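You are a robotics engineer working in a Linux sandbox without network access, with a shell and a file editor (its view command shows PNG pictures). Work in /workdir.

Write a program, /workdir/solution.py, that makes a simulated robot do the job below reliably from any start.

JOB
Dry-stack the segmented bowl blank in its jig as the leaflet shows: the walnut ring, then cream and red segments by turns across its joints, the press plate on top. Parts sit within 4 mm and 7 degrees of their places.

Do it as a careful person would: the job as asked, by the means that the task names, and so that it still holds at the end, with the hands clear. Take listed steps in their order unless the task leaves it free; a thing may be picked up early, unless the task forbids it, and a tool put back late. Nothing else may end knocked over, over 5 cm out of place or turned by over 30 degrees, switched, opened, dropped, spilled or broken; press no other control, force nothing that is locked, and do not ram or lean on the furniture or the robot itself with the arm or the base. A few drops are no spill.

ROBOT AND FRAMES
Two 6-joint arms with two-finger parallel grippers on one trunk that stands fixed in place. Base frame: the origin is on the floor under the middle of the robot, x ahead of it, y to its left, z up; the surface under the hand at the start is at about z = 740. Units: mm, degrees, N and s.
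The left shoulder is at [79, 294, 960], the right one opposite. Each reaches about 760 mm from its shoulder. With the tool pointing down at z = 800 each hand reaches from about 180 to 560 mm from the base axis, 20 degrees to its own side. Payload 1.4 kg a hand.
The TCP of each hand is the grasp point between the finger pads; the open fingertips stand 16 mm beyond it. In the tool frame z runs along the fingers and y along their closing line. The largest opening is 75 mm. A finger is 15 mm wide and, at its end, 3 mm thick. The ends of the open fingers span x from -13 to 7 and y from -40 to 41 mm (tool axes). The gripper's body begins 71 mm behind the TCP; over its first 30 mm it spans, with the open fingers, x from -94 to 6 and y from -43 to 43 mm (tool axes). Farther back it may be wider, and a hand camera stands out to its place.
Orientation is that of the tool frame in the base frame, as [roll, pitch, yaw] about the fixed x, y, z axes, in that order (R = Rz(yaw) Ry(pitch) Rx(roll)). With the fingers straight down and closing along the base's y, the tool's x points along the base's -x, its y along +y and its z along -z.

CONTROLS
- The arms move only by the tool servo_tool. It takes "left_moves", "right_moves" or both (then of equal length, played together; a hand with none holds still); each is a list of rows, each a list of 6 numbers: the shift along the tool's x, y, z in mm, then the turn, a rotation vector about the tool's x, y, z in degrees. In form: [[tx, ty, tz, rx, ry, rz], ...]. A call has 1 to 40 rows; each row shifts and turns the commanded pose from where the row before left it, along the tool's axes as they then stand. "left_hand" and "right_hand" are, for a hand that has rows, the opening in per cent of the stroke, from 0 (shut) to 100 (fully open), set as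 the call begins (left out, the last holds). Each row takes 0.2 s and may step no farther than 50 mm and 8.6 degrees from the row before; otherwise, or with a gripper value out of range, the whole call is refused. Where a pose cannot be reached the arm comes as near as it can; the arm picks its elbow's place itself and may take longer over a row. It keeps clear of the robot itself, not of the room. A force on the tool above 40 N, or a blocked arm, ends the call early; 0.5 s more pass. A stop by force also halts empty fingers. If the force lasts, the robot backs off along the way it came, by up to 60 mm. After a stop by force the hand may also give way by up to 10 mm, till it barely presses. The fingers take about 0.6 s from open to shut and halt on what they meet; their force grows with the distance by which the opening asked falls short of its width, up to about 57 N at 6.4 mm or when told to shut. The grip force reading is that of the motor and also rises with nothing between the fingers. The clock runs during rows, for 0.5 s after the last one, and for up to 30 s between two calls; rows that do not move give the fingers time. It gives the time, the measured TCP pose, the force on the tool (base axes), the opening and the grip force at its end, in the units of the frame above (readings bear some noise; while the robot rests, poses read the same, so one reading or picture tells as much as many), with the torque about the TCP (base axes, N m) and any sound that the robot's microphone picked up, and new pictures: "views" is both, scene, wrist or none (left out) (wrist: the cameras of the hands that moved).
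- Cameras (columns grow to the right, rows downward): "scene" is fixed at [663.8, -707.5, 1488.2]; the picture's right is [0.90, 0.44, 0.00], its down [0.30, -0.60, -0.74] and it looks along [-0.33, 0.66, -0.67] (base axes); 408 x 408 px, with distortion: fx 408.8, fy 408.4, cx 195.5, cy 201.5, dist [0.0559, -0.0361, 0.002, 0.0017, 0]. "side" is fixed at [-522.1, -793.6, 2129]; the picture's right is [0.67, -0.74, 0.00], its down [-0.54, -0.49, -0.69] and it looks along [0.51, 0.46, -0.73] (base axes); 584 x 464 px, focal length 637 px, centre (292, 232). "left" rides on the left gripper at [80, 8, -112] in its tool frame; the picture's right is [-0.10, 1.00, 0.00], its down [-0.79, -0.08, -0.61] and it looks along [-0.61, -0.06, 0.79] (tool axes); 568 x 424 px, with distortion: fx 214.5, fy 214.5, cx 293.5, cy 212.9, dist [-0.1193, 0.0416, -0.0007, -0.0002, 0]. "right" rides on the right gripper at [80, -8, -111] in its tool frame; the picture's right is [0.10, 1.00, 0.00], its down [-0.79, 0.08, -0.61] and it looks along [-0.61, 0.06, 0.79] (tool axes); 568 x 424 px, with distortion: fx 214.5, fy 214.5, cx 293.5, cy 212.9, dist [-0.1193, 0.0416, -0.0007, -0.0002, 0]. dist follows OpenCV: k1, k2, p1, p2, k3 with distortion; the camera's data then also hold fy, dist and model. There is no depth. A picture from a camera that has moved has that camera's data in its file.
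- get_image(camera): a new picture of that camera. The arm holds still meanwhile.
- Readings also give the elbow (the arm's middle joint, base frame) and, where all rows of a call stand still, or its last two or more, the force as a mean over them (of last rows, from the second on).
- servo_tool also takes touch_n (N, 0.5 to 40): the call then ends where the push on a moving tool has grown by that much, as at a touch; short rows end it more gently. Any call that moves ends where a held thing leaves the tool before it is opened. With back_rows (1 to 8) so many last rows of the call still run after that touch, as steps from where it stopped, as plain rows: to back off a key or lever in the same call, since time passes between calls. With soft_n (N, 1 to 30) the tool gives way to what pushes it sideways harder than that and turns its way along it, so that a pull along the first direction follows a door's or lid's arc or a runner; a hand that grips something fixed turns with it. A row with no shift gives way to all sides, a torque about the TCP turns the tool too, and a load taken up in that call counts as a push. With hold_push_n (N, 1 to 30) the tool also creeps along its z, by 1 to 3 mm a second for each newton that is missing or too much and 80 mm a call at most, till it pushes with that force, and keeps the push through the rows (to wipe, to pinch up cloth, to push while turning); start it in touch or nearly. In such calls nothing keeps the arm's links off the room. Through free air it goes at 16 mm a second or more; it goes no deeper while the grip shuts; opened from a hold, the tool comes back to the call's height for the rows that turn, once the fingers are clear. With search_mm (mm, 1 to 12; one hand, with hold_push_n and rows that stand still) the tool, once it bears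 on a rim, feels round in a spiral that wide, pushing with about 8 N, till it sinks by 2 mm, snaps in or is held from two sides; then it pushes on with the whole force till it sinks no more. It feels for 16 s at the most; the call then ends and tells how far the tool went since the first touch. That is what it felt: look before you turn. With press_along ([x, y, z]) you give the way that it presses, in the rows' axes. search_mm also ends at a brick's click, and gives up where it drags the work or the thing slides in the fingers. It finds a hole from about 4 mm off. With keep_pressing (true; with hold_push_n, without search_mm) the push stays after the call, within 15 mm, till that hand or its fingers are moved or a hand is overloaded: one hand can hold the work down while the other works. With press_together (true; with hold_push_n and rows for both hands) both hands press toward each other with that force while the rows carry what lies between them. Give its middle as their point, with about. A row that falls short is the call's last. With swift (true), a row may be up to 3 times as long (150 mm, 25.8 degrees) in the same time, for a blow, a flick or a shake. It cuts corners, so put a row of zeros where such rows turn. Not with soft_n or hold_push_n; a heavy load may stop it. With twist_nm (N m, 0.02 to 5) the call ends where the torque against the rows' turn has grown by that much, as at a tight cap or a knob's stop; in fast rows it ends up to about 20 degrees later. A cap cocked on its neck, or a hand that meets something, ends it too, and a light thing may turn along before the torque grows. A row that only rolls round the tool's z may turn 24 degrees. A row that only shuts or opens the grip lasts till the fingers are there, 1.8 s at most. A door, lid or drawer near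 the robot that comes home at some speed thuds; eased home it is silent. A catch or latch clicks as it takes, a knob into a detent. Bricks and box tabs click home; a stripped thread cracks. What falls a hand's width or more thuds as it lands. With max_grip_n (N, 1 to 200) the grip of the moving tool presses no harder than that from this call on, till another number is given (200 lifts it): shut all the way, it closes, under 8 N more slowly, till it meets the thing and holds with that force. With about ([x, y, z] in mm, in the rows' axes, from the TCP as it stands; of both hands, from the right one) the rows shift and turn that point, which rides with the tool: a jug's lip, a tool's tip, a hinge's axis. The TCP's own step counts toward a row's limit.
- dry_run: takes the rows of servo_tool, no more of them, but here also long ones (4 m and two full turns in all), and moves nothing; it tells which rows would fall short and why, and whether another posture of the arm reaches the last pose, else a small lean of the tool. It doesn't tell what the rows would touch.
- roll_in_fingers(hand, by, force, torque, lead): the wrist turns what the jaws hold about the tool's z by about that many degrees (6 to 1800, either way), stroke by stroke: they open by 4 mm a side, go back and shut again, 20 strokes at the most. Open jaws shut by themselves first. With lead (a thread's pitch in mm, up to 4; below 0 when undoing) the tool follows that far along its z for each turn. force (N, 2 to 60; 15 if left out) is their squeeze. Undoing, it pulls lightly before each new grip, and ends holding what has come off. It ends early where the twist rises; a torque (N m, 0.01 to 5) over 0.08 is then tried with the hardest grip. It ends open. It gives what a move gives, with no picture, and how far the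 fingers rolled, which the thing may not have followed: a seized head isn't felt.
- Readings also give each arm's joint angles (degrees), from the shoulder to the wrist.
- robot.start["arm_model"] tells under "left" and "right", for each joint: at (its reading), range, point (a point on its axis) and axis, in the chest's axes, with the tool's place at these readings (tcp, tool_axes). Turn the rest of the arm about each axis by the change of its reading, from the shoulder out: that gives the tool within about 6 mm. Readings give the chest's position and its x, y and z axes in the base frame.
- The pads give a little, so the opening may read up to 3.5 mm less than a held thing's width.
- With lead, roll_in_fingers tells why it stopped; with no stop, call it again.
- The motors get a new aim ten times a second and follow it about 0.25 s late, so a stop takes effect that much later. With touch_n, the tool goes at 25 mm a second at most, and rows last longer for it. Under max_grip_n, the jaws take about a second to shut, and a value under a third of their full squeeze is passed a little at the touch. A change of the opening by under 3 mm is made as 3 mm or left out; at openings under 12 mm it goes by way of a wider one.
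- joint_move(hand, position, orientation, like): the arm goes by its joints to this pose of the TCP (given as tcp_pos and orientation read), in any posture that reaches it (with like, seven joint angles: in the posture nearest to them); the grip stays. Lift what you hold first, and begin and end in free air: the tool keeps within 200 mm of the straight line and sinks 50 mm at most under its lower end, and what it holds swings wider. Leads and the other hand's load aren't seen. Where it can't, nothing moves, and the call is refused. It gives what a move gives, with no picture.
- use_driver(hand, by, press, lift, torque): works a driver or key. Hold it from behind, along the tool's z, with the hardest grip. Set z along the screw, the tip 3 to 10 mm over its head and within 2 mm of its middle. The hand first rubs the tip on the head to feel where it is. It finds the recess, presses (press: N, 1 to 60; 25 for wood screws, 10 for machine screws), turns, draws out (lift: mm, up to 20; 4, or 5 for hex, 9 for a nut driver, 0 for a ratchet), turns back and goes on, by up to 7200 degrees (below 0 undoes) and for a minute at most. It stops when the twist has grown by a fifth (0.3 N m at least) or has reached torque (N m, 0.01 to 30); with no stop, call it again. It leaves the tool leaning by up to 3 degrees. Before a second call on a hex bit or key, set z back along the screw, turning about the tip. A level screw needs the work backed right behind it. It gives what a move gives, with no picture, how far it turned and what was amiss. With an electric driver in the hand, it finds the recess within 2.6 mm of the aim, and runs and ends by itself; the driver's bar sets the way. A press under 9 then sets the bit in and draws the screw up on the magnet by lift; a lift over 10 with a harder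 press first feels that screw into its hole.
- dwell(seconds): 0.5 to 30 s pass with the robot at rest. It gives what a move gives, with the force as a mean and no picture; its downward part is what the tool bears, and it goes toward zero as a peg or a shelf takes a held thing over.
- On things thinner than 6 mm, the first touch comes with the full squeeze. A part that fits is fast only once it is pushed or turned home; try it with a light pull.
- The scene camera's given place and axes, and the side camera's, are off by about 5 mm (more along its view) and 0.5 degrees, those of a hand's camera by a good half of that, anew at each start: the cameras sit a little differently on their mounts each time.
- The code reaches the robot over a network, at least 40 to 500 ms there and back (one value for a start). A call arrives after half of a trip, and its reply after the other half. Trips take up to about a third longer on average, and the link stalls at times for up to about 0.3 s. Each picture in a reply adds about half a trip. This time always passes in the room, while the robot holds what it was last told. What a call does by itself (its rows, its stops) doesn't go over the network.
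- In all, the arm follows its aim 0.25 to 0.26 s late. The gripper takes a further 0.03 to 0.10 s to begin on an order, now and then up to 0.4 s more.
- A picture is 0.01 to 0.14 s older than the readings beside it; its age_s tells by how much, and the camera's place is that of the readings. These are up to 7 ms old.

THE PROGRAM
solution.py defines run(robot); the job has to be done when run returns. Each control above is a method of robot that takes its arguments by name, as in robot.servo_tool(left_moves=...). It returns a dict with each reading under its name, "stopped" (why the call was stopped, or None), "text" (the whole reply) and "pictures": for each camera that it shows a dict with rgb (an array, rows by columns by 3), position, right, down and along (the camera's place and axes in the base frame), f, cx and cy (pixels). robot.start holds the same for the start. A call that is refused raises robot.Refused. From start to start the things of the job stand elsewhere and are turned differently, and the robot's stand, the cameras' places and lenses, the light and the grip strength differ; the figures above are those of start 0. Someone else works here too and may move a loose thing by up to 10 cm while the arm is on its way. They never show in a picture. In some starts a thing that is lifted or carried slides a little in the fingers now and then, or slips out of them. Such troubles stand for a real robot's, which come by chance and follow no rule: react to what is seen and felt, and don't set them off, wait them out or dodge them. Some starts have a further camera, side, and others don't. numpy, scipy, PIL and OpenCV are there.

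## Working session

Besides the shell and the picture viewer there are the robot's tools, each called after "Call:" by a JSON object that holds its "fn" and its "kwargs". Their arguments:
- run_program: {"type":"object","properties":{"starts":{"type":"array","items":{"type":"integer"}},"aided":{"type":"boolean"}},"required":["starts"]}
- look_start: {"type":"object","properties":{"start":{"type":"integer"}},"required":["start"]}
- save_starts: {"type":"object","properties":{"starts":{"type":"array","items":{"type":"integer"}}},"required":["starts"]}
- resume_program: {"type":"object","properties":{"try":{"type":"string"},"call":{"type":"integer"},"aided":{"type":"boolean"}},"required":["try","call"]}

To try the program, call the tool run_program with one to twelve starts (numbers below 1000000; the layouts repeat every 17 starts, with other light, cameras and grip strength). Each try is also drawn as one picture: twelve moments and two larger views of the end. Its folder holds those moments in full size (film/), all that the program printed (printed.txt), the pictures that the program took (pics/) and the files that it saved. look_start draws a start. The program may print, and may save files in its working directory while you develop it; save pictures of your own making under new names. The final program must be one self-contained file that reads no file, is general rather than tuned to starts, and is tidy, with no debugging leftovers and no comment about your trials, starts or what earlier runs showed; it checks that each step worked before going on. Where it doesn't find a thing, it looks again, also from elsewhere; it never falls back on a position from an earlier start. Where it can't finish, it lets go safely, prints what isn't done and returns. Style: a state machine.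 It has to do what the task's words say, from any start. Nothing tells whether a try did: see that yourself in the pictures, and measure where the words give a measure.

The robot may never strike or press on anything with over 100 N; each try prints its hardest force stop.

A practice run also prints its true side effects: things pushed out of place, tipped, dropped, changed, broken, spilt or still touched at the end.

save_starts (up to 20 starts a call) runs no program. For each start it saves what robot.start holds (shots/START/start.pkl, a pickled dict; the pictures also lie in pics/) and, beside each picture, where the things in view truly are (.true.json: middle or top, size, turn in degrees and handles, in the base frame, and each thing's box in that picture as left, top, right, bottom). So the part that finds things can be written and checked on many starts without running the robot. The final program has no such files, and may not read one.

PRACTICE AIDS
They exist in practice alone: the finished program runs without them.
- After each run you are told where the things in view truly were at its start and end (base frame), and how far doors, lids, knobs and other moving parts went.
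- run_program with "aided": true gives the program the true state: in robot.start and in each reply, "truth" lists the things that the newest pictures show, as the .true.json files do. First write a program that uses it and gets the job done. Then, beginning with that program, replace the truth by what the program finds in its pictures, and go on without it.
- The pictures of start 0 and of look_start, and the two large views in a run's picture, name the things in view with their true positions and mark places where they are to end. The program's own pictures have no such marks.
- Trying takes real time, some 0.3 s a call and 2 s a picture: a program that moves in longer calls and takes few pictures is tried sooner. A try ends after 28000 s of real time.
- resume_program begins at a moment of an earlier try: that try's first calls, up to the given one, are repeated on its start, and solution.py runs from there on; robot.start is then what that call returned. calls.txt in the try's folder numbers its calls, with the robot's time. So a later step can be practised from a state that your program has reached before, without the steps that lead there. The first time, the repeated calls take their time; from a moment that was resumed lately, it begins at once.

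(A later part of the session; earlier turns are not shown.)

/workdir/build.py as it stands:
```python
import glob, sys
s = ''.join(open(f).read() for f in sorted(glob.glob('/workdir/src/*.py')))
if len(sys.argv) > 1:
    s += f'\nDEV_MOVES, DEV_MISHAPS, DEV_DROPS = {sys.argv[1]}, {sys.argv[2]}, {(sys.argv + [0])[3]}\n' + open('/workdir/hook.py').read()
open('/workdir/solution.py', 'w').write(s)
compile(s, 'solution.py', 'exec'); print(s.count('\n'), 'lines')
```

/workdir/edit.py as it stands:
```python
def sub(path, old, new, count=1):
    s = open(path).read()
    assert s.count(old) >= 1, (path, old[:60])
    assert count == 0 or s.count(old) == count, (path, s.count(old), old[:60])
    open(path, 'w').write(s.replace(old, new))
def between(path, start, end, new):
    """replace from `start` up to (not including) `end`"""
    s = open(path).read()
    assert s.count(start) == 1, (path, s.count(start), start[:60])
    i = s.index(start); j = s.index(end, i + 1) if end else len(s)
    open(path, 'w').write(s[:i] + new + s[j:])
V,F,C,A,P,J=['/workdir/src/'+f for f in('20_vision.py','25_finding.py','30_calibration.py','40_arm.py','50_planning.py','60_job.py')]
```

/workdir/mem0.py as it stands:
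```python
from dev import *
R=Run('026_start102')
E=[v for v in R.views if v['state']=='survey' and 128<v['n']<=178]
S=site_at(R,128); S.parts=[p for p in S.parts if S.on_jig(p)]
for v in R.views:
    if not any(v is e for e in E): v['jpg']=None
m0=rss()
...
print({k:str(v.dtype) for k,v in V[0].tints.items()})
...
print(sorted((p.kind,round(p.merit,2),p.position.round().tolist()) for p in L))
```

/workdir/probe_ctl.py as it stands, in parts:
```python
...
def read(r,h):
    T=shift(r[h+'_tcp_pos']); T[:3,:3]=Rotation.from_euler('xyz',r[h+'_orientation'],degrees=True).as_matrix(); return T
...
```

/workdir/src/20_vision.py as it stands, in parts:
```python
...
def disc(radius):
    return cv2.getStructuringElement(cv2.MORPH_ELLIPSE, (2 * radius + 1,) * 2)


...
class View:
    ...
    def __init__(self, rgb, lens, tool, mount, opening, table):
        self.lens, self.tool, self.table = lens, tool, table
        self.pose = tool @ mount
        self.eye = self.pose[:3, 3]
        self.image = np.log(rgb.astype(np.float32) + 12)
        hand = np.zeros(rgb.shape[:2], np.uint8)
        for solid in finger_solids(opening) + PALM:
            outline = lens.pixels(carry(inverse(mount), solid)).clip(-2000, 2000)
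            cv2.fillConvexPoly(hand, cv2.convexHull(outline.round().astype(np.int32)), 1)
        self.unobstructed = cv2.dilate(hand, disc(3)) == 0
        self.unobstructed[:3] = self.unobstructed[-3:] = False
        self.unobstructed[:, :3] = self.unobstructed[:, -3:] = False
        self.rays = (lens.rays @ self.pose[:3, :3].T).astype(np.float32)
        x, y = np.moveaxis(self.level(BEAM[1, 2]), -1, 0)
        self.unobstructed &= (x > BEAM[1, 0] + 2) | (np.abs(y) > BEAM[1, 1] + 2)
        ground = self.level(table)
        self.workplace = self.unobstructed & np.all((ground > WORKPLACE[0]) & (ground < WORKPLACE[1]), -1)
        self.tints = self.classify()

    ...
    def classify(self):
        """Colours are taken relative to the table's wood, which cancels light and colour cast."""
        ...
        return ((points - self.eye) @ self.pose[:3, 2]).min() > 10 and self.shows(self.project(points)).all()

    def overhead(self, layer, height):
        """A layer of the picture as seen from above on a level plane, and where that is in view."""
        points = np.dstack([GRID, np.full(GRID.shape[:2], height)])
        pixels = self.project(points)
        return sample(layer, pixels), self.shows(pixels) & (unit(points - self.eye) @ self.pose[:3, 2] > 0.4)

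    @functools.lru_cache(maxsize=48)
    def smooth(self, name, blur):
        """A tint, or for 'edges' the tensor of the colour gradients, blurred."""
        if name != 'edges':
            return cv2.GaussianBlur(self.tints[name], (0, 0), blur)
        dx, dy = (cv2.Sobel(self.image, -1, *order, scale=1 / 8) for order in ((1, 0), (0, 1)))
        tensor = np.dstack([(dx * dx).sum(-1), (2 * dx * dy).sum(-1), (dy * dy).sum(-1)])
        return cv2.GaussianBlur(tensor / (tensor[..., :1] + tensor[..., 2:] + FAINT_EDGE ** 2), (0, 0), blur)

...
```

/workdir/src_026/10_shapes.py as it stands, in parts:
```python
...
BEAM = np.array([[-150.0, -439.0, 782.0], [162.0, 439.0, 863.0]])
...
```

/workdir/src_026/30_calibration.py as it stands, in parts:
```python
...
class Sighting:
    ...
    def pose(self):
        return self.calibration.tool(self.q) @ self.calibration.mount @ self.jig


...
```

```bash
cd /workdir && cat src/25_finding.py; cat mem0.py; cat hook.py
```

```text
# ---------------------------------------------------------- finding things

class Thing:
    def __init__(self, kind, pose, merit=0.0, shape=None):
        self.kind, self.pose, self.merit = kind, pose, merit
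        self.shape = shape or SHAPES[kind]

    @property
    def position(self):
        return self.pose[:3, 3]

    @property
    def tilt(self):
        return angle_between(self.pose[:3, 2], Z)

    @property
    def corners(self):
        return carry(self.pose, self.shape.corners)

    def distance(self, points):
        return self.shape.distance(carry(inverse(self.pose), points))

    def gap(self, point):
        """The level distance from its middle to a point."""
        return np.hypot(*(self.position - point)[:2])


def silhouette(view, solids):
    mask = np.zeros(view.unobstructed.shape, np.uint8)
    for corners in solids:
        if ((corners - view.eye) @ view.pose[:3, 2]).min() > 10:
            cv2.fillConvexPoly(mask, cv2.convexHull((16 * view.project(corners)).astype(np.int32)), 1, shift=4)
    return mask


def resting_turns():
    """The ways in which a segment may lie: flat, propped on something, or upright."""
    rests = [np.eye(4), turn(90 * X), turn(-90 * X), turn(90 * X) @ turn(112.5 * Z)]
    rests += [turn(tilt * direction(axis)) for tilt in (17, 30) for axis in range(0, 360, 45)]
    return np.array([turn(yaw * Z) @ rest for rest in rests for yaw in range(0, 360, 10)])


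RESTING_TURNS = resting_turns()
LIES_FLAT = RESTING_TURNS[:, 2, 2] > 0.999
COMPASS = np.array([direction(angle)[:2] for angle in range(0, 360, 15)])
SEGMENT_FACES = np.array([[3, 2, 1, 0], [4, 5, 6, 7], [0, 1, 5, 4], [1, 2, 6, 5], [2, 3, 7, 6], [3, 0, 4, 7]])
UNSEEN, DOUBTFUL, CONVINCING, FAIR, SURE = 0.35, 0.53, 0.6, 0.68, 0.8  # merits


def distinct(poses, count, apart=22):
    """The first few poses that differ from all before them."""
    chosen = []
    for pose in poses:
        if len(chosen) < count and all(np.linalg.norm(step_between(other, pose)) > apart for other in chosen):
            chosen.append(pose)
    return chosen


def patches(mask):
    """The separate patches of a mask that are large enough to be of a segment."""
    count, labels, stats, _ = cv2.connectedComponentsWithStats(
        cv2.morphologyEx(mask.astype(np.uint8), cv2.MORPH_OPEN, disc(3)), connectivity=4)
    return [(labels == label).astype(np.uint8) for label in range(1, count)
            if 100 < stats[label, cv2.CC_STAT_AREA] < 20000]


def matching_poses(view, patch, corners, height):
    """The resting poses in which the outline of these corners best matches that of the patch."""
    rays = view.rays[patch > cv2.erode(patch, disc(1))]
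    sight = unit(unit(rays).mean(0))
    centre = view.eye + sight * (height - view.eye[2]) / sight[2]
    across = unit(np.cross(sight, view.pose[:3, 1]))
    screen = np.array([across, np.cross(sight, across)])

    def extents(lines):
        flat = lines @ screen.T * (np.linalg.norm(centre - view.eye) / (lines @ sight))[..., None]
        return (flat @ COMPASS.T).max(-2)

    miss = extents(rays) - extents(centre + corners - view.eye)
    offsets = 2 * miss @ COMPASS / len(COMPASS)
    miss -= offsets @ COMPASS.T
    cost = np.hypot(miss.std(1), 0.35 * miss.mean(1)) - 0.5 * LIES_FLAT
    lines = centre + offsets @ screen - view.eye
    places = view.eye + lines * (height - view.eye[2]) / lines[:, 2:]
    return distinct([shift(places[best]) @ RESTING_TURNS[best] for best in np.argsort(cost)[:60]
                     if cost[best] < min(3.2, cost.min() + 1.2)], 5)


def face_normals(faces):
    return unit(np.cross(faces[..., 2, :] - faces[..., 0, :], faces[..., 3, :] - faces[..., 1, :]))


def resting_corners(kind):
    return np.einsum('bij,cj->bci', RESTING_TURNS[:, :3, :3], SHAPES[kind].corners)


def poses_by_outline(view, kind, patch, height):
    return matching_poses(view, patch, resting_corners(kind), height)


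def poses_by_top(view, kind, patch, height):
    """Takes each plain region of the patch for a segment's upper face."""
    faces = resting_corners(kind)[:, SEGMENT_FACES]
    tops = faces[np.arange(len(faces)), face_normals(faces)[..., 2].argmax(1)]
    plain = view.smooth('edges', 0.8) @ [1, 0, 1] < 0.4
    return [pose for region in patches(patch & plain)
            for pose in matching_poses(view, cv2.dilate(region, disc(2)), tops, height)]


def poses_by_sweep(view, kind, patch, height):
    """The poses of a flat segment, anywhere on the patch, whose top best matches the picture's edges."""
    rays = view.rays[cv2.erode(patch, disc(3)) > 0]
    places = view.eye + rays * (height + THICKNESS / 2 - view.eye[2]) / rays[:, 2:]
    centres = np.unique((places / 3).round(), axis=0) * [3, 3, 0] + height * Z
    if not 0 < len(centres) < 700:
        return []
    shape, turns = SHAPES[kind], RESTING_TURNS[LIES_FLAT]
    upper = shape.points[:, 2] > THICKNESS / 2 - 0.1
    points, tangents = (np.einsum('bij,pj->bpi', turns[:, :3, :3], v[upper]) for v in (shape.points, shape.tangents))
    middle = centres.mean(0) + points
    x, y = np.moveaxis(unit(view.project(middle + tangents) - view.project(middle)), -1, 0)
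    tensor = sample(view.smooth('edges', 1.6), view.project(centres[:, None, None] + points))
    score = np.einsum('cbpk,bpk->cb', tensor, np.dstack([y * y - 0.25, -x * y, x * x - 0.25]))
    ranking = zip(*np.unravel_index(np.argsort(-score, axis=None)[:80], score.shape))
    return distinct([shift(centres[c]) @ turns[b] for c, b in ranking], 4)


def top_up(pose):
    """A segment is the same either way up."""
    return pose if pose[2, 2] >= 0 else pose @ turn(180 * Y)


def judge(view, kind, fit, others):
    """The part as fitted, with a merit for how well its edges and its colour explain the picture."""
    if kind == 'plate':
        return judge_plate(view, fit)
    segment = Thing(kind, top_up(fit.pose))
    faces = segment.corners[SEGMENT_FACES]
    top, body = (silhouette(view, [part]) for part in (faces[face_normals(faces)[:, 2].argmax()], segment.corners))
    in_front = [thing.corners for thing in others if thing.kind == kind or thing.position[2] > segment.position[2] + 6]
    open_to_view = view.unobstructed & (silhouette(view, in_front) == 0)
    inside = (3 * cv2.erode(top, disc(1)) + cv2.erode(body, disc(1))) * open_to_view
    around = (cv2.dilate(body, disc(4)) > cv2.dilate(body, disc(1))) & open_to_view
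    if inside.sum() > 40 and around.any():
        tint = view.tints[kind]
        colour = ramp(np.average(tint, weights=inside), 0.2, 0.92) - 0.3 * tint[around].mean()
        sunk = view.table - segment.corners[:, 2].min()
        segment.merit = fit.support * colour - 0.07 * ramp(segment.tilt, 4, 10) - 0.3 * ramp(sunk, 6, 14)
    return segment


def lie_doubt(pose, level, height):
    """How far a segment may be off this pose; one that seems to lie flat is taken to."""
    tilt = 0.7 if pose[2, 2] > 0.997 else 5.0
    return spread(level, level, height, tilt, tilt, 6)


def try_pose(view, kind, pose, known):
    sight = (pose[:3, 3] - view.eye) / (pose[2, 3] - view.eye[2])
    doubt = lie_doubt(pose, 2, 1)
    doubt[:3, :3] += 6 ** 2 * np.outer(sight, sight)
    return judge(view, kind, locate(view, SHAPES[kind], pose, doubt, known), known)


def guess_segments(view, kind, known, heights, near=None):
    """Every fair reading of the patches of one colour as segments, but for the known things."""
    mask = (view.tints[kind] > 0.5) & view.workplace
    mask &= cv2.dilate(silhouette(view, [thing.corners for thing in known if thing.kind == kind]), disc(2)) == 0
    if near is not None:
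        mask &= silhouette(view, [near + box((-45, -45, -15), (45, 45, 15))]) > 0
    guesses = []
    for patch in patches(mask):
        patch = cv2.dilate(patch, disc(3)) & mask
        for method, height in itertools.product((poses_by_outline, poses_by_top, poses_by_sweep), heights):
            if cv2.erode(patch, disc(3)).sum() > 20:
                tried = [try_pose(view, kind, pose, known) for pose in method(view, kind, patch, height)]
                guesses += [guess for guess in tried if guess.merit > CONVINCING]
                explained = silhouette(view, [guess.corners for guess in tried if guess.merit > SURE])
                patch = patch & (cv2.dilate(explained, disc(2)) == 0)
    return [guess for guess in guesses if near is None or guess.gap(near) < 30]


def cross_check(views, guess, known):
    """The guess refined by all the views that show its place well; its merit is their mean."""
    pose, doubt, merits = guess.pose, lie_doubt(guess.pose, 4, 4), []
    for view in sorted(views, key=lambda view: np.linalg.norm(view.eye - guess.position)):
        if len(merits) < 4 and view.shows_all(guess.corners):
            fit = locate(view, guess.shape, pose, doubt, known)
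            merits.append(judge(view, guess.kind, fit, known).merit)
            if merits[-1] > CONVINCING:
                pose, doubt = fit.pose, fit.covariance + lie_doubt(pose, 4, 4) / 9
    return Thing(guess.kind, pose, np.maximum([guess.merit, *merits], UNSEEN).mean())


def find_segments(views, kind, known, heights):
    """The segments of one kind that the views agree on, the surest first."""
    guesses = [guess for view in views for guess in guess_segments(view, kind, known, heights)]
    guesses.sort(key=lambda guess: -guess.merit)
    poses, found = distinct([guess.pose for guess in guesses], 60, 16), []
    guesses = [guess for guess in guesses if any(guess.pose is pose for pose in poses)]
    for segment in sorted((cross_check(views, guess, known) for guess in guesses), key=lambda found: -found.merit):
        if segment.merit > CONVINCING and all(other.distance(segment.position) > 7.5 for other in [*known, *found]):
            found.append(segment)
    return found


def confirm(views, kind, pose, doubt, others, handicap=0.0):
    """The part drawn onto the nearest edges of these views; its merit is their mean."""
    fits = [refine(view, SHAPES[kind], pose, pose, doubt, others) for view in views]
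    merits = np.maximum([judge(view, kind, fit, others).merit for view, fit in zip(views, fits)], UNSEEN)
    step = np.average([step_between(pose, fit.pose) for fit in fits], 0, merits ** 4)
    return Thing(kind, top_up(moved(pose, step)), merits.mean() - handicap)


def best_of(guesses):
    return max(guesses, key=lambda guess: guess.merit)


def hold_doubt(tool):
    """How far a held part may be from where it was gripped; the pads leave it little play across them."""
    axes = np.kron(np.eye(2), tool[:3, :3])
    return axes @ spread(1.2, 0.7, 1.5, 0.5, 0.7, 0.6) @ axes.T


SLIDES = np.array([[x, 0, z, 0, swing, 0] for x in range(-12, 13) for z in range(-6, 11) for swing in range(-6, 7, 3)])


def find_slide(view, shape, hold):
    """The part's pose in the tool's frame: as gripped, unless slid or swung it explains the picture far better."""
    def oddness(fit):
        return np.linalg.norm(step_between(gripped, fit.pose) / [6, 6, 6, 12, 12, 12])

    def worth(fit):
        return fit.support * min(fit.count / firm.count, 1) - 0.04 * oddness(fit)

    gripped, doubt = view.tool @ hold, hold_doubt(view.tool)
    firm = locate(view, shape, gripped, doubt)
    if firm.support > 0.92 or firm.count < FEWEST_PIECES:
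        return hold
    seeds, steps = [], SLIDES @ np.kron(np.eye(2), view.tool[:3, :3].T)
    for swing in (0, -15, 15):
        pose = moved(gripped, np.r_[0, 0, 0, swing * view.tool[:3, 1]])
        outline = Outline(view, shape, pose, ())
        if outline.count >= FEWEST_PIECES:
            score = outline.match(view, steps, 0.8) - 0.005 * np.linalg.norm(SLIDES[:, :3], axis=1)
            seeds += distinct((moved(pose, steps[best]) for best in np.argsort(-score)[:60]), 5, 5)
    slid = max((refine(view, shape, seed, seed, 4 * doubt) for seed in seeds), key=worth)
    return inverse(view.tool) @ slid.pose if worth(slid) > firm.support + 0.07 else hold


KERNEL = CELL * np.dstack(np.meshgrid(*[np.arange(-36, 37)] * 2, indexing='ij'))
KERNEL_RADIUS = np.linalg.norm(KERNEL, axis=-1)


def ring_mean(layer, seen, inner, outer, weights=1.0):
    """For each cell, the layer's mean on a ring about it; what isn't seen counts for a little against."""
    ring = (KERNEL_RADIUS >= inner) & (KERNEL_RADIUS <= outer)
    total, share = (cv2.filter2D(image.astype(np.float32), -1, (kernel / ring.sum()).astype(np.float32),
                                 borderType=cv2.BORDER_CONSTANT)
                    for image, kernel in ((layer * seen, ring * weights), (seen, ring)))
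    return total / (share + 0.25)


def peaks(score, count=3):
    for _ in range(count):
        place = GRID[np.unravel_index(score.argmax(), score.shape)]
        yield place
        score = np.where(np.linalg.norm(GRID - place, axis=-1) < 40, score.min(), score)


def loaded_jig(load):
    """The jig and what lies on it as one shape; the load's poses are in the jig's frame."""
    things, pieces = [Thing('jig', np.eye(4)), *load], []
    for thing in things:
        shape, axes = thing.shape, thing.pose[:3, :3].T
        points = carry(thing.pose, shape.points)
        plain = [other.distance(points) > JOINT for other in things if other.shape is shape and other is not thing]
        pieces += itertools.compress(zip(points, shape.tangents @ axes, shape.normals @ axes, shape.others @ axes,
                                         shape.tints, shape.spans), np.all([np.ones(len(points)), *plain], axis=0))
    return Shape([carry(thing.pose, solid) for thing in things for solid in thing.shape.solids], pieces)


def find_turn(view, load, pose):
    """How far the jig is turned from this pose, as its load shows even where it hides the fence."""
    shape, doubt = loaded_jig(load), spread(1.5, 1.5, 1, 0.3, 0.3, 5)
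    fits = [locate(view, shape, pose @ turn(yaw * Z), doubt) for yaw in (0, -14, 14, -28, 28)]
    turns = np.array([step_between(pose, fit.pose)[5] for fit in fits])
    return turns[np.argmax([fit.support for fit in fits] - 0.002 * np.abs(turns))]


def find_jig(view, last=None, load=()):
    """The fit of the jig, anywhere or round its last pose and turned nearly as it was; `load` rides on it."""
    floor, yaw = view.table + JIG_HEIGHT, 0.0 if last is None else heading(last[:3, 0])
    fence, seen = view.overhead(view.tints['fence'], floor + FENCE_HEIGHT)
    white, _ = view.overhead(view.tints['white'], floor)
    score = ring_mean(fence, seen, 57, 72) + ring_mean(white, seen, 72, 84) - ring_mean(white, seen, 92, 106)
    if load:
        score -= 10 * (np.linalg.norm(GRID - last[:2, 3], axis=-1) > 125)
    fits = []
    for place, extra in itertools.product(peaks(score), (0, -15, 15)):
        pose = shift([*place, floor]) @ turn((yaw + extra) * Z)
        others = [Thing(thing.kind, pose @ thing.pose) for thing in load]
        doubt = spread(6, 6, 2, 0.6, 0.6, 6) if load else spread(8, 8, 8, 3, 3, 6)
        fits.append(locate(view, SHAPES['jig'], pose, doubt, others))
    best = max(fits, key=lambda fit: fit.support * min(fit.count, 90))
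    if best.support < 0.75 or best.count < 45:
        return None
    best.pose = best.pose @ turn(-45 * round(step_between(turn(yaw * Z), best.pose)[5] / 45) * Z)
    if load:
        best.pose = best.pose @ turn(find_turn(view, load, best.pose) * Z)
    return best


def judge_plate(view, fit):
    top = view.project(carry(fit.pose, np.array([42 * direction(a) + PLATE_HEIGHT * Z for a in range(0, 360, 10)])))
    shown = view.shows(top)
    wood = np.maximum(view.tints['plate'], view.tints['table'])
    colour = sample(wood, top)[shown].mean() if fit.count > 30 and shown.any() else 0.0
    return Thing('plate', fit.pose, fit.support * ramp(colour, 0.0, 0.5))


def find_plates(views):
    """The plate, found by its round edge, as a list of one or none."""
    guesses = []
    for view in views:
        height = view.table + TRAY_HEIGHT
        light, seen = view.overhead(cv2.GaussianBlur(view.image.mean(-1), (0, 0), 1), height + PLATE_HEIGHT)
        slope = np.dstack(np.gradient(light))
        slope /= np.linalg.norm(slope, axis=-1, keepdims=True) + 0.04
        score = -sum(ring_mean(slope[..., k], seen, 56, 64, unit(KERNEL)[..., k]) for k in (0, 1))
        for place in peaks(score):
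            fit = locate(view, SHAPES['plate'], shift([*place, height]), spread(5, 5, 5, 2, 2, 0.1))
            guesses.append((judge_plate(view, fit), fit.count))
    plate = max(guesses, key=lambda guess: guess[0].merit * min(guess[1], 80))[0]
    return [plate] if plate.merit > CONVINCING else []


class Ground:
    """A map of the trays, and of how much level room there is at each place on them or on the table."""

    def __init__(self, views, table):
        self.table = table
        grey, bare = (self.vote(views, tint, height) for tint, height in (('tray', TRAY_HEIGHT), ('table', 0)))
        for operation, radius in ((cv2.MORPH_OPEN, 1), (cv2.MORPH_CLOSE, 12), (cv2.MORPH_OPEN, 14)):
            grey = cv2.morphologyEx(grey, operation, disc(radius))
        trays = np.zeros_like(grey)
        for contour in cv2.findContours(grey, cv2.RETR_EXTERNAL, cv2.CHAIN_APPROX_SIMPLE)[0]:
            cv2.fillConvexPoly(trays, cv2.boxPoints(cv2.minAreaRect(contour)).round().astype(np.int32), 1)
        self.tray = cv2.dilate(trays, disc(2))
        levels = (cv2.medianBlur(bare, 5) * (1 - self.tray), cv2.erode(trays, disc(1)))
        self.room = CELL * np.max([cv2.distanceTransform(level, cv2.DIST_L2, 5) for level in levels], axis=0)

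    def vote(self, views, tint, height):
        votes = 0.0
        for view in views:
            layer, seen = view.overhead(view.tints[tint], self.table + height)
            votes += seen * (layer - 0.5) / (np.sum((GRID - view.eye[:2]) ** 2, -1) + 200 ** 2) ** 2
        return (votes > 0).astype(np.uint8)

    def distance(self, points):
        cells = ((points[..., :2] - WORKPLACE[0]) / CELL).round().astype(int).clip(0, np.array(self.tray.shape) - 1)
        return points[..., 2] - self.table - TRAY_HEIGHT * self.tray[cells[..., 0], cells[..., 1]]
from dev import *
R=Run('026_start102')
E=[v for v in R.views if v['state']=='survey' and 128<v['n']<=178]
S=site_at(R,128); S.parts=[p for p in S.parts if S.on_jig(p)]
for v in R.views:
    if not any(v is e for e in E): v['jpg']=None
m0=rss()
V=[R.view(e) for e in E]; print(len(V),'views',m0,rss())
print({k:str(v.dtype) for k,v in V[0].tints.items()})
import cProfile,pstats; pr=cProfile.Profile(); pr.enable(); t=time.time(); L=S.find_loose(V); pr.disable(); pstats.Stats(pr).sort_stats("tottime").print_stats(12); print(len(L),time.time()-t,rss())
print(sorted((p.kind,round(p.merit,2),p.position.round().tolist()) for p in L))


# ======================= development only
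import pickle, time as _time
np.set_printoptions(precision=1, suppress=True, linewidth=200)
LOG = []
KIND = {'walnut segment': 'walnut', 'maple segment': 'cream', 'padauk segment': 'red', 'ring jig': 'jig'}
class Recorder:
    def __init__(s, robot):
        s.robot, s.start, s.Refused, s.n, s.truth, s.t, s.state = robot, robot.start, robot.Refused, 0, None, 0, ''
    def __getattr__(s, name):
        def call(**kw):
            s.n += 1
            r = getattr(s.robot, name)(**kw)
            s.t = r.get('time_s', s.t)
            if name == 'get_image':
                s.truth = r.get('truth'); s.rgb = r['pictures'][kw['camera']]['rgb']
            else:
                LOG.append(dict(type='call', n=s.n, name=name, state=s.state, kw=kw, r={k: v for k, v in r.items() if k not in ('pictures', 'truth')}))
            return r
        return call
def _truth_of(rec, kind, pos):
    c = [t for t in rec.truth or [] if KIND.get(t['name']) == kind]
    return min(c, key=lambda t: np.linalg.norm(t['centre'] - pos)) if c else None
def _belief(job):
    return dict(jig=job.site.jig and job.site.jig.pose.copy(), parts=[(p.kind, p.pose.copy()) for p in job.site.parts], hold=job.hold,
                part=job.site.parts.index(job.move.part) if job.move and job.move.part in job.site.parts else None,
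                goal=job.move and job.move.goal(), first=job.first_hold)
def _worst(job):
    S = job.site; out = []
    for p in S.parts:
        if S.on_jig(p):
            m = min((step_between(pl, inverse(S.jig.pose) @ p.pose) for pl in STEPS[p.kind]), key=lambda m: np.linalg.norm(m[:3]))
            out.append([np.hypot(*m[:2]), abs(m[2]), np.hypot(*m[3:5]), abs(m[5]) * (p.kind != 'plate')])
    return np.max(out, 0) if out else None
def run(robot):
    rec = Recorder(robot); job = Job(rec)
    look = Arm.look
    def logged_look(arm):
        v = look(arm)
        LOG.append(dict(type='view', n=rec.n, state=rec.state, arm=arm.name, q=arm.q, opening=arm.opening, truth=rec.truth, tool=v.tool, mount=arm.calibration.mount,
                        table=arm.table, jpg=cv2.imencode('.png', rec.rgb)[1], before=_belief(job)))
        return v
    Arm.look = logged_look
    def wrap(name):
        f = getattr(job, name)
        def state():
            rec.state = name; m0 = job.move
            try: return f()
            except FAILED_RECKONINGS:
                import traceback; print('RECKONING', traceback.format_exc()); raise
            finally:
                LOG.append(dict(type='state', name=name, n=rec.n, t=rec.t, after=_belief(job)))
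                m = job.move; s = ''
                if name == 'plan' and m and m is not m0:
                    s = f"{m.part.kind} {m.part.position} tilt {m.part.tilt:.0f} {m.arm.name} cost {m.cost:.1f} lean {angle_between(m.grip[:3,2],-Z):.0f} -> {'jig' if m.in_jig else 'spot'} {m.end[:3,3]}"
                if name == 'survey': s = f"{[(k, sum(p.kind == k for p in job.site.parts)) for k in STEPS]} merit {min([p.merit for p in job.site.parts] or [0]):.2f}"
                if name == 'verify': s = f"{job.step} worst {_worst(job)}"
                if name == 'inspect' and m.in_jig: s = f"miss {step_between(np.eye(4), inverse(job.site.jig.pose @ m.end) @ m.part.pose)[[0,1,2,5]]}"
                if name in ('draw_jig', 'push_jig'): s = f'{m.origin[:2,3]} -> {m.end[:2,3]} at {job.site.jig.position}'
                if s or name not in ('approach', 'grip', 'carry', 'release', 'fit_segment', 'plan', 'inspect'): print(f'[{rec.n} {rec.t:.0f}s {_time.process_time():.0f}c] {name} {s}', flush=True)
        state.__name__ = name
        setattr(job, name, state)
    for name in ('calibrate survey plan approach grip carry fit_segment fit_plate set_aside release inspect recover draw_jig push_jig verify finish').split():
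        if hasattr(job, name): wrap(name)
    for name in ('take_aim', 'track_jig', 'look_at_jig', 'touch_down', 'look_for'):
        def wrap2(name, f):
            def g(*a):
                try: return f(*a)
                finally:
                    LOG.append(dict(type=name, n=rec.n, after=_belief(job)))
                    if name == 'look_for': print(f'   [{rec.n}] look_for {a[0].kind} {a[0].position} {a[0] in job.site.parts}', flush=True)
            setattr(job, name, g)
        wrap2(name, getattr(job, name))
    gauge = Site.gauge
    def logged_gauge(site, views, part):
        p = part.pose; gauge(site, views, part)
        if part.pose is not p: print(f'   [{rec.n}] gauged {part.kind} {(inverse(site.jig.pose) @ p)[:3, 3]} by {(inverse(p) @ part.pose)[1, 3]:.1f}', flush=True)
    Site.gauge = logged_gauge
    if DEV_DROPS:
        rng = np.random.default_rng(int(abs(np.sum(robot.start['pictures']['left']['rgb'][::7, ::7].astype(int)))))
        due = dict(zip(rng.choice(np.arange(1, 24), DEV_DROPS, replace=False).tolist(), rng.uniform(0, 1.35, DEV_DROPS)))
        print('drops due', due)
        follow = Arm.follow
        def dropping_follow(arm, poses):
            share = due.get(job.moves)
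            if share is not None and job.hold is not None and (rec.state == 'carry' and len(poses) > 9 if share < 1.2 else rec.state.startswith('fit')):
                del due[job.moves]; k = max(1, min(len(poses), int(share * len(poses))))
                follow(arm, poses[:k]); arm.spread_fingers(arm.opening + 6, rows=2); arm.spread_fingers(0, rows=3)
                print(f'   [{rec.n}] DROPPED {job.move.part.kind} at {(arm.pose @ job.hold)[:3, 3]} jig {job.site.jig.position}', flush=True)
                raise Mishap('test drop')
            follow(arm, poses)
        Arm.follow = dropping_follow
    job.MOST_MOVES = DEV_MOVES or job.MOST_MOVES; job.MOST_MISHAPS = DEV_MISHAPS or job.MOST_MISHAPS
    try: job.run()
    except Exception:
        import traceback; print(traceback.format_exc())
    finally:
        pickle.dump(dict(log=LOG, cal={a.name: (a.calibration.values, a.calibration.given_mount) for a in job.arms},
                         start={k: v for k, v in robot.start.items()}), open('log.pkl', 'wb'))
        print(' ' * 3000)
```

```bash
cd /workdir && cat src/40_arm.py; grep -n "tints\|\.rays\|\.level(\|\.image\|\.smooth(" src/*.py
```

```text
# -------------------------------------------------------------------- arms

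class Mishap(Exception):
    """A step did not go as planned."""


SAFE_HEIGHT = JIG_HEIGHT + PIN_HEIGHT + 11
STRAIGHT_ELBOW = 13.7
LOWEST_JOINTS = np.array([-145.0, -85, 20, -87, 4, -117])
HIGHEST_JOINTS = np.array([170.0, 115, 172, 87, 176, 117])
BODY_MARGIN = 4.0
HAND_CORNERS = hand_corners(45)
NOTHING = np.zeros((0, 3))
SHOULDER = np.eye(6)[1]  # among the joints
RISE = np.eye(6)[2]  # among the steps of a pose


class Arm:
    """One arm, steered joint by joint against its friction. Its poses are calibrated ones."""

    SAG = np.array([0, 0.16, 0.2, 0, 0, 0])
    FRICTION = np.array([0.38, 0.35, 0.75, 0.7, 0.75, 0.64])
    BREAKAWAY = np.array([0.6, 0.8, 0.8, 0.7, 0.95, 0.8])
    SHOULDER_DRAG = np.array([0, 0.0024, 0, 0, 0, 0])  # added to both for each mm of reach
    NUDGE_GAIN = np.array([0.3, 0.43, 0.4, 0.39, 0.4, 0.34])
    NUDGE_SCATTER = np.array([0.16, 0.2, 0.25, 0.1, 0.07, 0.07])

    def __init__(self, robot, name):
        self.robot, self.name = robot, name
        self.side = 1 if name == 'left' else -1
        self.table = NOMINAL_TABLE
        self.take(robot.start)
        self.aim = self.q
        self.stickiness = np.zeros((6, 2))
        picture = robot.start['pictures'][name]
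        self.lens = Lens(picture)
        camera = shift(picture['position'])
        camera[:3, :3] = Rotation.from_matrix(np.array([picture[k] for k in ('right', 'down', 'along')]).T).as_matrix()
        self.calibration = Calibration(self.side, inverse(forward(self.side, self.q)) @ camera)

    def take(self, reply):
        pose = shift(reply[self.name + '_tcp_pos'])
        pose[:3, :3] = Rotation.from_euler('xyz', reply[self.name + '_orientation'], degrees=True).as_matrix()
        self.q = backward(self.side, pose)
        self.opening, self.squeeze = reply[self.name + '_gripper_width'], reply[self.name + '_finger_force']

    @property
    def pose(self):
        return self.calibration.tool(self.q)

    @property
    def drag(self):
        return self.SHOULDER_DRAG * np.hypot(*(self.pose[:3, 3] - arm_base(self.side))[:2])

    def look(self):
        picture = self.robot.get_image(camera=self.name)['pictures'][self.name]
        return View(picture['rgb'], self.lens, self.pose, self.calibration.mount, self.opening, self.table)

    def anchor(self):
        """Sets the commanded pose to where the arm is, so that it is known again."""
        self.aim = self.q
        pose = forward(self.side, self.q)
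        try:
            self.take(self.robot.joint_move(
                hand=self.name, position=pose[:3, 3].tolist(), like=np.insert(self.q, 2, 0).tolist(),
                orientation=Rotation.from_matrix(pose[:3, :3]).as_euler('xyz', degrees=True).tolist()))
        except self.robot.Refused:
            pass

    def send(self, rows, **options):
        try:
            reply = self.robot.servo_tool(**{self.name + '_moves': rows}, **options)
        except self.robot.Refused as refusal:
            self.anchor()
            raise Mishap(f'the {self.name} arm refused a move: {refusal}') from refusal
        self.take(reply)
        if reply['stopped'] or 'out of reach' in reply['text']:
            self.anchor()
            raise Mishap(f"the {self.name} arm was stopped: {reply['stopped'] or 'out of reach'}")

    def allowed(self, q):
        """The joint angles, kept within their ends and so that the hand stays off the robot."""
        pose = forward(self.side, q)
        lacking = BODY_MARGIN - body_distance(carry(pose, hand_corners(self.opening))).min()
        return np.clip(backward(self.side, shift(lacking * X) @ pose) if lacking > 0 else q,
                       LOWEST_JOINTS, HIGHEST_JOINTS)

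    def play(self, path):
        """Commands these joint angles one after the other."""
        rows = []
        for goal in map(self.allowed, path - self.SAG):
            step = step_between(forward(self.side, self.aim), forward(self.side, goal))
            count = int(max(np.linalg.norm(step[:3]) / 42, np.linalg.norm(step[3:]) / 8)) + 1
            for q in np.linspace(self.aim, goal, count + 1)[1:]:
                row = inverse(forward(self.side, self.aim)) @ forward(self.side, q)
                rows.append(step_between(np.eye(4), row).tolist())
                self.aim = q
        for first in range(0, len(rows), 40):
            self.send(rows[first:first + 40])
        if np.abs(self.q - self.aim).max() > 10:
            self.anchor()
            raise Mishap(f'the {self.name} arm did not get where it was sent')

    def follow(self, poses):
        """Goes through the poses, each joint's aim leading it by as much as friction holds it back."""
        path = np.vstack([self.q, self.calibration.joints(np.array(poses))])
        lead = (self.FRICTION + self.drag) * np.clip(np.diff(path, axis=0) * len(poses) / 0.3, -1, 1)
        ahead = path[1:] + lead
        self.play(np.vstack([ahead, ahead[-1], ahead[-1], path[-1]]))

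    def glide(self, goal, pace=12.0):
        """Goes straight to the goal, by `pace` mm a row."""
        step = step_between(self.pose, goal)
        count = int(max(np.linalg.norm(step[:3]) / pace, np.linalg.norm(step[3:]) / 4)) + 1
        self.follow([moved(self.pose, step * k / count) for k in range(1, count + 1)])

    def relax(self):
        """Stops pressing."""
        self.play(self.q[None])

    def settle(self, goal, level, height=2.0, rise=RISE):
        """Nudges the joints till the hand is within these tolerances, or at last twice them; returns what is left.

        A miss along `rise`, a step of the pose that goes up by 1 mm, counts as height alone.
        """
        shear = np.eye(6) - np.outer(rise - RISE, RISE)
        weights = 1 / np.array([level, level, height, 1.0, 1.0, 1.5])
        for slack in (1, 1, 1, 1.2, 1.4, 1.6, 1.8, 2, 2):
            miss = shear @ step_between(self.pose, goal)
            if max(np.hypot(*miss[:2]) / level, abs(miss[2]) / height, np.linalg.norm(miss[3:]) / 2) < slack:
                break
            self.nudge(self.best_nudge(shear @ self.calibration.jacobian(self.q) * weights[:, None], miss * weights))
        return shear @ step_between(self.pose, goal)

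    def set_down(self, goal, height, level):
        """Comes down from this height by the shoulder alone, since a hand that presses with several joints skids."""
        swing = self.calibration.jacobian(self.calibration.joints(goal)) @ SHOULDER
        rise = swing / swing[2]
        if self.pose[2, 3] > goal[2, 3] + height + 3:
            self.glide(shift(height * Z) @ goal, 4)
        miss = self.settle(moved(goal, height * rise), level, 0.55 * height, rise)
        stroke = max(2 * height + 1 - miss[2], 0) / -swing[2] * np.array([1, 2, 3, 3, 3]) / 3
        self.play(self.q + (stroke[:, None] + self.FRICTION + self.drag) * SHOULDER)

    def haul(self, way, lift):
        """Shifts the hand against a load, sending it on in short stages by what it lags. Returns the way gained."""
        start, aim = self.pose[:3, 3], shift(lift * Z) @ self.pose
        self.glide(aim, 3)
        for _ in range(int(np.linalg.norm(way) / 12) + 6):
            lag = start + way - self.pose[:3, 3]
            ahead = lag @ unit(way)
            if ahead < 3:
                break
            lag -= max(ahead - 15, 0) * unit(way)
            self.follow([shift(lag * share) @ aim for share in np.linspace(0, 1, 8)[1:]])
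            aim = shift(lag) @ aim
        gained = self.pose[:3, 3] - start
        self.glide(self.pose)
        return gained * (X + Y)

    def best_nudge(self, jacobian, miss):
        """The joint change that is expected to leave the least miss; each joint that moves adds scatter."""
        choices = []
        for used in list(itertools.product((0, 1), repeat=6))[1:]:
            columns = jacobian * used
            change = np.linalg.solve(columns.T @ columns + 0.5 * np.eye(6), columns.T @ miss)
            change /= max(1, np.abs(change).max() / 1.2)
            scatter = np.sum(columns ** 2 * (self.NUDGE_SCATTER ** 2 + (0.15 * change) ** 2))
            choices.append((np.sum((columns @ change - miss) ** 2) + scatter, change))
        return min(choices, key=lambda choice: choice[0])[1]

    def nudge(self, change):
        """A short pull beyond friction moves a joint by less than a steady one can."""
        start, sign = self.q, np.sign(change)
        way = (np.arange(6), (change > 0).astype(int))
        pull = sign * (self.BREAKAWAY + self.drag + self.stickiness[way]) + change / self.NUDGE_GAIN
        self.play(np.array([start + pull, start + change]))
        gained = self.q - start
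        lacking = np.where(np.abs(gained) < 0.06, 0.15 * sign ** 2, 0.3 * sign * (change - gained) / self.NUDGE_GAIN)
        self.stickiness[way] = np.clip(self.stickiness[way] + lacking.clip(-0.2, 0.2), -0.4, 0.6)

    def lifted(self, pose, load=NOTHING):
        """The pose raised till hand and load clear everything on the table, clear of the robot and in reach."""
        lowest = carry(pose, np.vstack([HAND_CORNERS, load]))[:, 2].min()
        pose = shift(max(self.table + SAFE_HEIGHT - lowest, 0) * Z) @ pose
        for _ in range(20):
            q = self.calibration.joints(pose)
            if self.body_room(q, self.opening) < 6:
                pose = shift(3 * X) @ pose
            elif q[2] < 28:
                pose = shift(-3 * direction(-self.side * q[0])) @ pose
            else:
                break
        return pose

    def travel(self, goal, load=NOTHING):
        """Goes to the goal, or to above it, at a safe height."""
        goal = self.lifted(goal, load)
        if np.linalg.norm(step_between(self.pose, goal) / [8, 8, 8, 3, 3, 3]) < 1.5:
            return
        if self.lifted(self.pose, load)[2, 3] > self.pose[2, 3] + 6:
            self.glide(self.lifted(self.pose, load))
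        end = self.calibration.joints(goal)
        ends = np.array([self.pose[:3, 3], goal[:3, 3]]) - arm_base(self.side)
        nearest = min(240, *np.hypot(ends[:, 0], ends[:, 1]))
        count = int(max(np.linalg.norm(ends[1] - ends[0]) / 22, np.abs(end - self.q).max() / 5.5)) + 2
        poses = []
        for share in np.sin(np.linspace(0, np.pi / 2, count + 1)[1:]) ** 2:
            pose = self.calibration.tool(self.q + share * (end - self.q))
            place = ends[0] + share * (ends[1] - ends[0])
            place[:2] *= max(1, nearest / np.hypot(*place[:2]))
            pose[:3, 3] = arm_base(self.side) + place
            poses.append(self.lifted(pose, load))
        self.follow(poses)

    def spread_fingers(self, width, rows=3):
        self.send([[0.0] * 6] * rows, **{self.name + '_hand': min(100.0, 100 * width / STROKE)}, max_grip_n=40)

    def body_room(self, q, opening):
        """How much nearer to the robot the hand may come at these joint angles, both as read and truly."""
        poses = np.array([forward(self.side, q), self.calibration.tool(q)])
        return body_distance(carry(poses, hand_corners(opening))).min((0, -1)) - BODY_MARGIN

    def strain(self, poses, opening, leeway=0):
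        """How near these poses take the arm to its joints' ends and to the robot; infinite where too near.

        The straighter the elbow, the more the hand's height scatters.
        """
        q = self.calibration.joints(poses)
        room = np.c_[np.minimum(q - LOWEST_JOINTS, HIGHEST_JOINTS - q) - 4, np.full(len(q), 99.0)] + leeway
        close = (room.min(1) > 0) & (poses[:, 0, 3] < 380)
        room[close, 6] = self.body_room(q[close], opening) + leeway
        strain = ramp(room, np.array([8] * 6 + [12]), 0) ** 2 @ ([1] * 6 + [8])
        return np.where(room.min(1) > 0, strain + (38 / (q[:, 2] - STRAIGHT_ELBOW)) ** 3, np.inf)

    def vantage(self, point, height, roll=0.0, lean=0.0):
        """A pose at that height over the point, or as near to it as the arm reaches."""
        offset = point - arm_base(self.side)
        yaw, reach = heading(offset), np.hypot(*offset[:2])
        level = arm_base(self.side) * [1, 1, 0] + (self.table + height) * Z
        radii = sorted(np.arange(200, 600, 10), key=lambda radius: abs(radius - reach))
        poses = np.array([hand_pose(level + radius * direction(yaw), yaw, lean, roll) for radius in radii])
        return poses[(self.strain(poses, STROKE, leeway=-4) < 8).argmax()]

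    def look_down_on(self, point, roll):
        """A view from straight above the point, with the hand and its shadow to one side."""
        aside = 60 * direction(heading(point - arm_base(self.side)) + roll)
        self.travel(self.vantage(point + aside, 135, roll))
        return self.look()

    def park(self):
        self.travel(hand_pose(arm_base(self.side) + 250 * direction(25 * self.side) + 20 * Z, 25 * self.side))
src/10_shapes.py:58:        self.points, self.tangents, self.normals, self.others, self.tints, self.spans = map(np.array, zip(*pieces))
src/20_vision.py:30:        self.rays = np.dstack([flat, np.ones(flat.shape[:2])])
src/20_vision.py:56:        self.image = np.log(rgb.astype(np.float32) + 12)
src/20_vision.py:64:        self.rays = (lens.rays @ self.pose[:3, :3].T).astype(np.float32)
src/20_vision.py:65:        x, y = np.moveaxis(self.level(BEAM[1, 2]), -1, 0)
src/20_vision.py:67:        ground = self.level(table)
src/20_vision.py:69:        self.tints = self.classify()
src/20_vision.py:74:        return self.eye[:2] + self.rays[..., :2] * (drop / np.maximum(-self.rays[..., 2:], 1e-3))
src/20_vision.py:78:        r, g, b = cv2.split(cv2.GaussianBlur(self.image, (0, 0), 0.7))
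src/20_vision.py:103:        self.eye, self.rays = self.pose[:3, 3], self.rays @ change[:3, :3].T
src/20_vision.py:125:            return cv2.GaussianBlur(self.tints[name], (0, 0), blur)
src/20_vision.py:126:        dx, dy = (cv2.Sobel(self.image, -1, *order, scale=1 / 8) for order in ((1, 0), (0, 1)))
src/20_vision.py:156:        self.border, self.tints = border[chosen], shape.tints[chosen]
src/20_vision.py:169:        """For each trial step of the pose, how well edges and tints agree with the picture."""
src/20_vision.py:172:        tensor = sample(view.smooth('edges', blur), pixels)
src/20_vision.py:175:        for tint in set(self.tints):
src/20_vision.py:176:            these = (self.tints == tint) & self.border
src/20_vision.py:178:                layer = view.smooth(tint, blur)
src/20_vision.py:187:        profile = sample(view.image, pixels).mean(2)
src/25_finding.py:71:    rays = view.rays[patch > cv2.erode(patch, disc(1))]
src/25_finding.py:107:    plain = view.smooth('edges', 0.8) @ [1, 0, 1] < 0.4
src/25_finding.py:114:    rays = view.rays[cv2.erode(patch, disc(3)) > 0]
src/25_finding.py:124:    tensor = sample(view.smooth('edges', 1.6), view.project(centres[:, None, None] + points))
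src/25_finding.py:147:        tint = view.tints[kind]
src/25_finding.py:169:    mask = (view.tints[kind] > 0.5) & view.workplace
src/25_finding.py:281:                                         shape.tints, shape.spans), np.all([np.ones(len(points)), *plain], axis=0))
src/25_finding.py:296:    fence, seen = view.overhead(view.tints['fence'], floor + FENCE_HEIGHT)
src/25_finding.py:297:    white, _ = view.overhead(view.tints['white'], floor)
src/25_finding.py:319:    wood = np.maximum(view.tints['plate'], view.tints['table'])
src/25_finding.py:329:        light, seen = view.overhead(cv2.GaussianBlur(view.image.mean(-1), (0, 0), 1), height + PLATE_HEIGHT)
src/25_finding.py:358:            layer, seen = view.overhead(view.tints[tint], self.table + height)
```

```bash
cd /workdir && cp -r src src_027 && python - <<'EOF'
from edit import *
sub(V, """        self.rays = (lens.rays @ self.pose[:3, :3].T).astype(np.float32)
        x, y = np.moveaxis(self.level(BEAM[1, 2]), -1, 0)""", """        x, y = np.moveaxis(self.level(BEAM[1, 2]), -1, 0)""")
sub(V, """        self.tints = self.classify()

    def level(self, height):
        \"\"\"Where each pixel's ray comes down to this height.\"\"\"
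        drop = max(self.eye[2] - height, 0)
        return self.eye[:2] + self.rays[..., :2] * (drop / np.maximum(-self.rays[..., 2:], 1e-3))
""", """        self.tints = {name: (255 * layer + 0.5).astype(np.uint8) for name, layer in self.classify().items()}

    def rays(self, pixels=...):
        return self.lens.rays[pixels] @ self.pose[:3, :3].T

    def level(self, height):
        \"\"\"Where each pixel's ray comes down to this height.\"\"\"
        rays, drop = self.rays(), max(self.eye[2] - height, 0)
        return self.eye[:2] + rays[..., :2] * (drop / np.maximum(-rays[..., 2:], 1e-3))

    def tint(self, name):
        return self.tints[name] / np.float32(255)
""")
sub(V, """        self.eye, self.rays = self.pose[:3, 3], self.rays @ change[:3, :3].T
""", """        self.eye = self.pose[:3, 3]
""")
sub(V, "lru_cache(maxsize=48)", "lru_cache(maxsize=24)")
sub(V, "cv2.GaussianBlur(self.tints[name], (0, 0), blur)", "cv2.GaussianBlur(self.tint(name), (0, 0), blur)")
sub(F, "view.rays[patch > cv2.erode(patch, disc(1))]", "view.rays(patch > cv2.erode(patch, disc(1)))")
sub(F, "view.rays[cv2.erode(patch, disc(3)) > 0]", "view.rays(cv2.erode(patch, disc(3)) > 0)")
import re
s = open(F).read()
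s = re.sub(r"view\.tints\[([^\]]+)\]", r"view.tint(\1)", s)
open(F, 'w').write(s)
EOF
grep -n "tints\[\|\.tint(\|\.rays" src/*.py; python build.py 55 14 0; python mem0.py 2>&1 | tail -32
```

```text
src/20_vision.py:30:        self.rays = np.dstack([flat, np.ones(flat.shape[:2])])
src/20_vision.py:71:        return self.lens.rays[pixels] @ self.pose[:3, :3].T
src/20_vision.py:75:        rays, drop = self.rays(), max(self.eye[2] - height, 0)
src/20_vision.py:79:        return self.tints[name] / np.float32(255)
src/20_vision.py:130:            return cv2.GaussianBlur(self.tint(name), (0, 0), blur)
src/20_vision.py:161:        self.border, self.tints = border[chosen], shape.tints[chosen]
src/25_finding.py:71:    rays = view.rays(patch > cv2.erode(patch, disc(1)))
src/25_finding.py:114:    rays = view.rays(cv2.erode(patch, disc(3)) > 0)
src/25_finding.py:147:        tint = view.tint(kind)
src/25_finding.py:169:    mask = (view.tint(kind) > 0.5) & view.workplace
src/25_finding.py:296:    fence, seen = view.overhead(view.tint('fence'), floor + FENCE_HEIGHT)
src/25_finding.py:297:    white, _ = view.overhead(view.tint('white'), floor)
src/25_finding.py:319:    wood = np.maximum(view.tint('plate'), view.tint('table'))
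src/25_finding.py:358:            layer, seen = view.overhead(view.tint(tint), self.table + height)
2227 lines
20 views 596 596
{'fence': 'uint8', 'white': 'uint8', 'tray': 'uint8', 'walnut': 'uint8', 'red': 'uint8', 'cream': 'uint8', 'plate': 'uint8', 'table': 'uint8', 'plain': 'uint8'}
         32557424 function calls (32510738 primitive calls) in 113.136 seconds

   Ordered by: internal time
   List reduced from 272 to 12 due to restriction <12>

   ncalls  tottime  percall  cumtime  percall filename:lineno(function)
  1620537   14.140    0.000   14.140    0.000 {method 'reduce' of 'numpy.ufunc' objects}
     9832   12.056    0.001   26.294    0.003 <string>:453(match)
    64120    9.149    0.000   12.321    0.000 <string>:200(hides)
   177716    7.076    0.000   11.465    0.000 <string>:312(pixels)
    52532    6.871    0.000    6.871    0.000 {remap}
    32283    4.587    0.000   38.040    0.001 <string>:421(__init__)
    22416    3.859    0.000    9.501    0.000 <string>:467(offsets)
    65716    3.581    0.000   10.435    0.000 <string>:59(step_between)
    10653    1.941    0.000    1.941    0.000 {dilate}
     4503    1.778    0.000   44.727    0.010 <string>:514(refine)
    98667    1.674    0.000    1.674    0.000 {built-in method numpy._core._multiarray_umath.c_einsum}


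16 113.13856792449951 599
[('cream', np.float64(0.92), [538.0, -158.0, 758.0]), ('cream', np.float64(0.93), [314.0, -213.0, 758.0]), ('cream', np.float64(0.93), [473.0, -159.0, 758.0]), ('cream', np.float64(0.94), [405.0, -184.0, 758.0]), ('plate', np.float64(1.0), [558.0, 444.0, 749.0]), ('red', np.float64(0.97), [533.0, -291.0, 758.0]), ('red', np.float64(0.98), [309.0, -304.0, 758.0]), ('red', np.float64(1.0), [392.0, -358.0, 749.0]), ('red', np.float64(1.0), [474.0, -261.0, 758.0]), ('walnut', np.float64(0.97), [318.0, 265.0, 758.0]), ('walnut', np.float64(0.97), [384.0, 514.0, 758.0]), ('walnut', np.float64(0.98), [445.0, 303.0, 758.0]), ('walnut', np.float64(0.98), [519.0, 282.0, 758.0]), ('walnut', np.float64(0.99), [332.0, 391.0, 758.0]), ('walnut', np.float64(0.99), [441.0, 38.0, 774.0]), ('walnut', np.float64(1.0), [394.0, 305.0, 758.0])]
```

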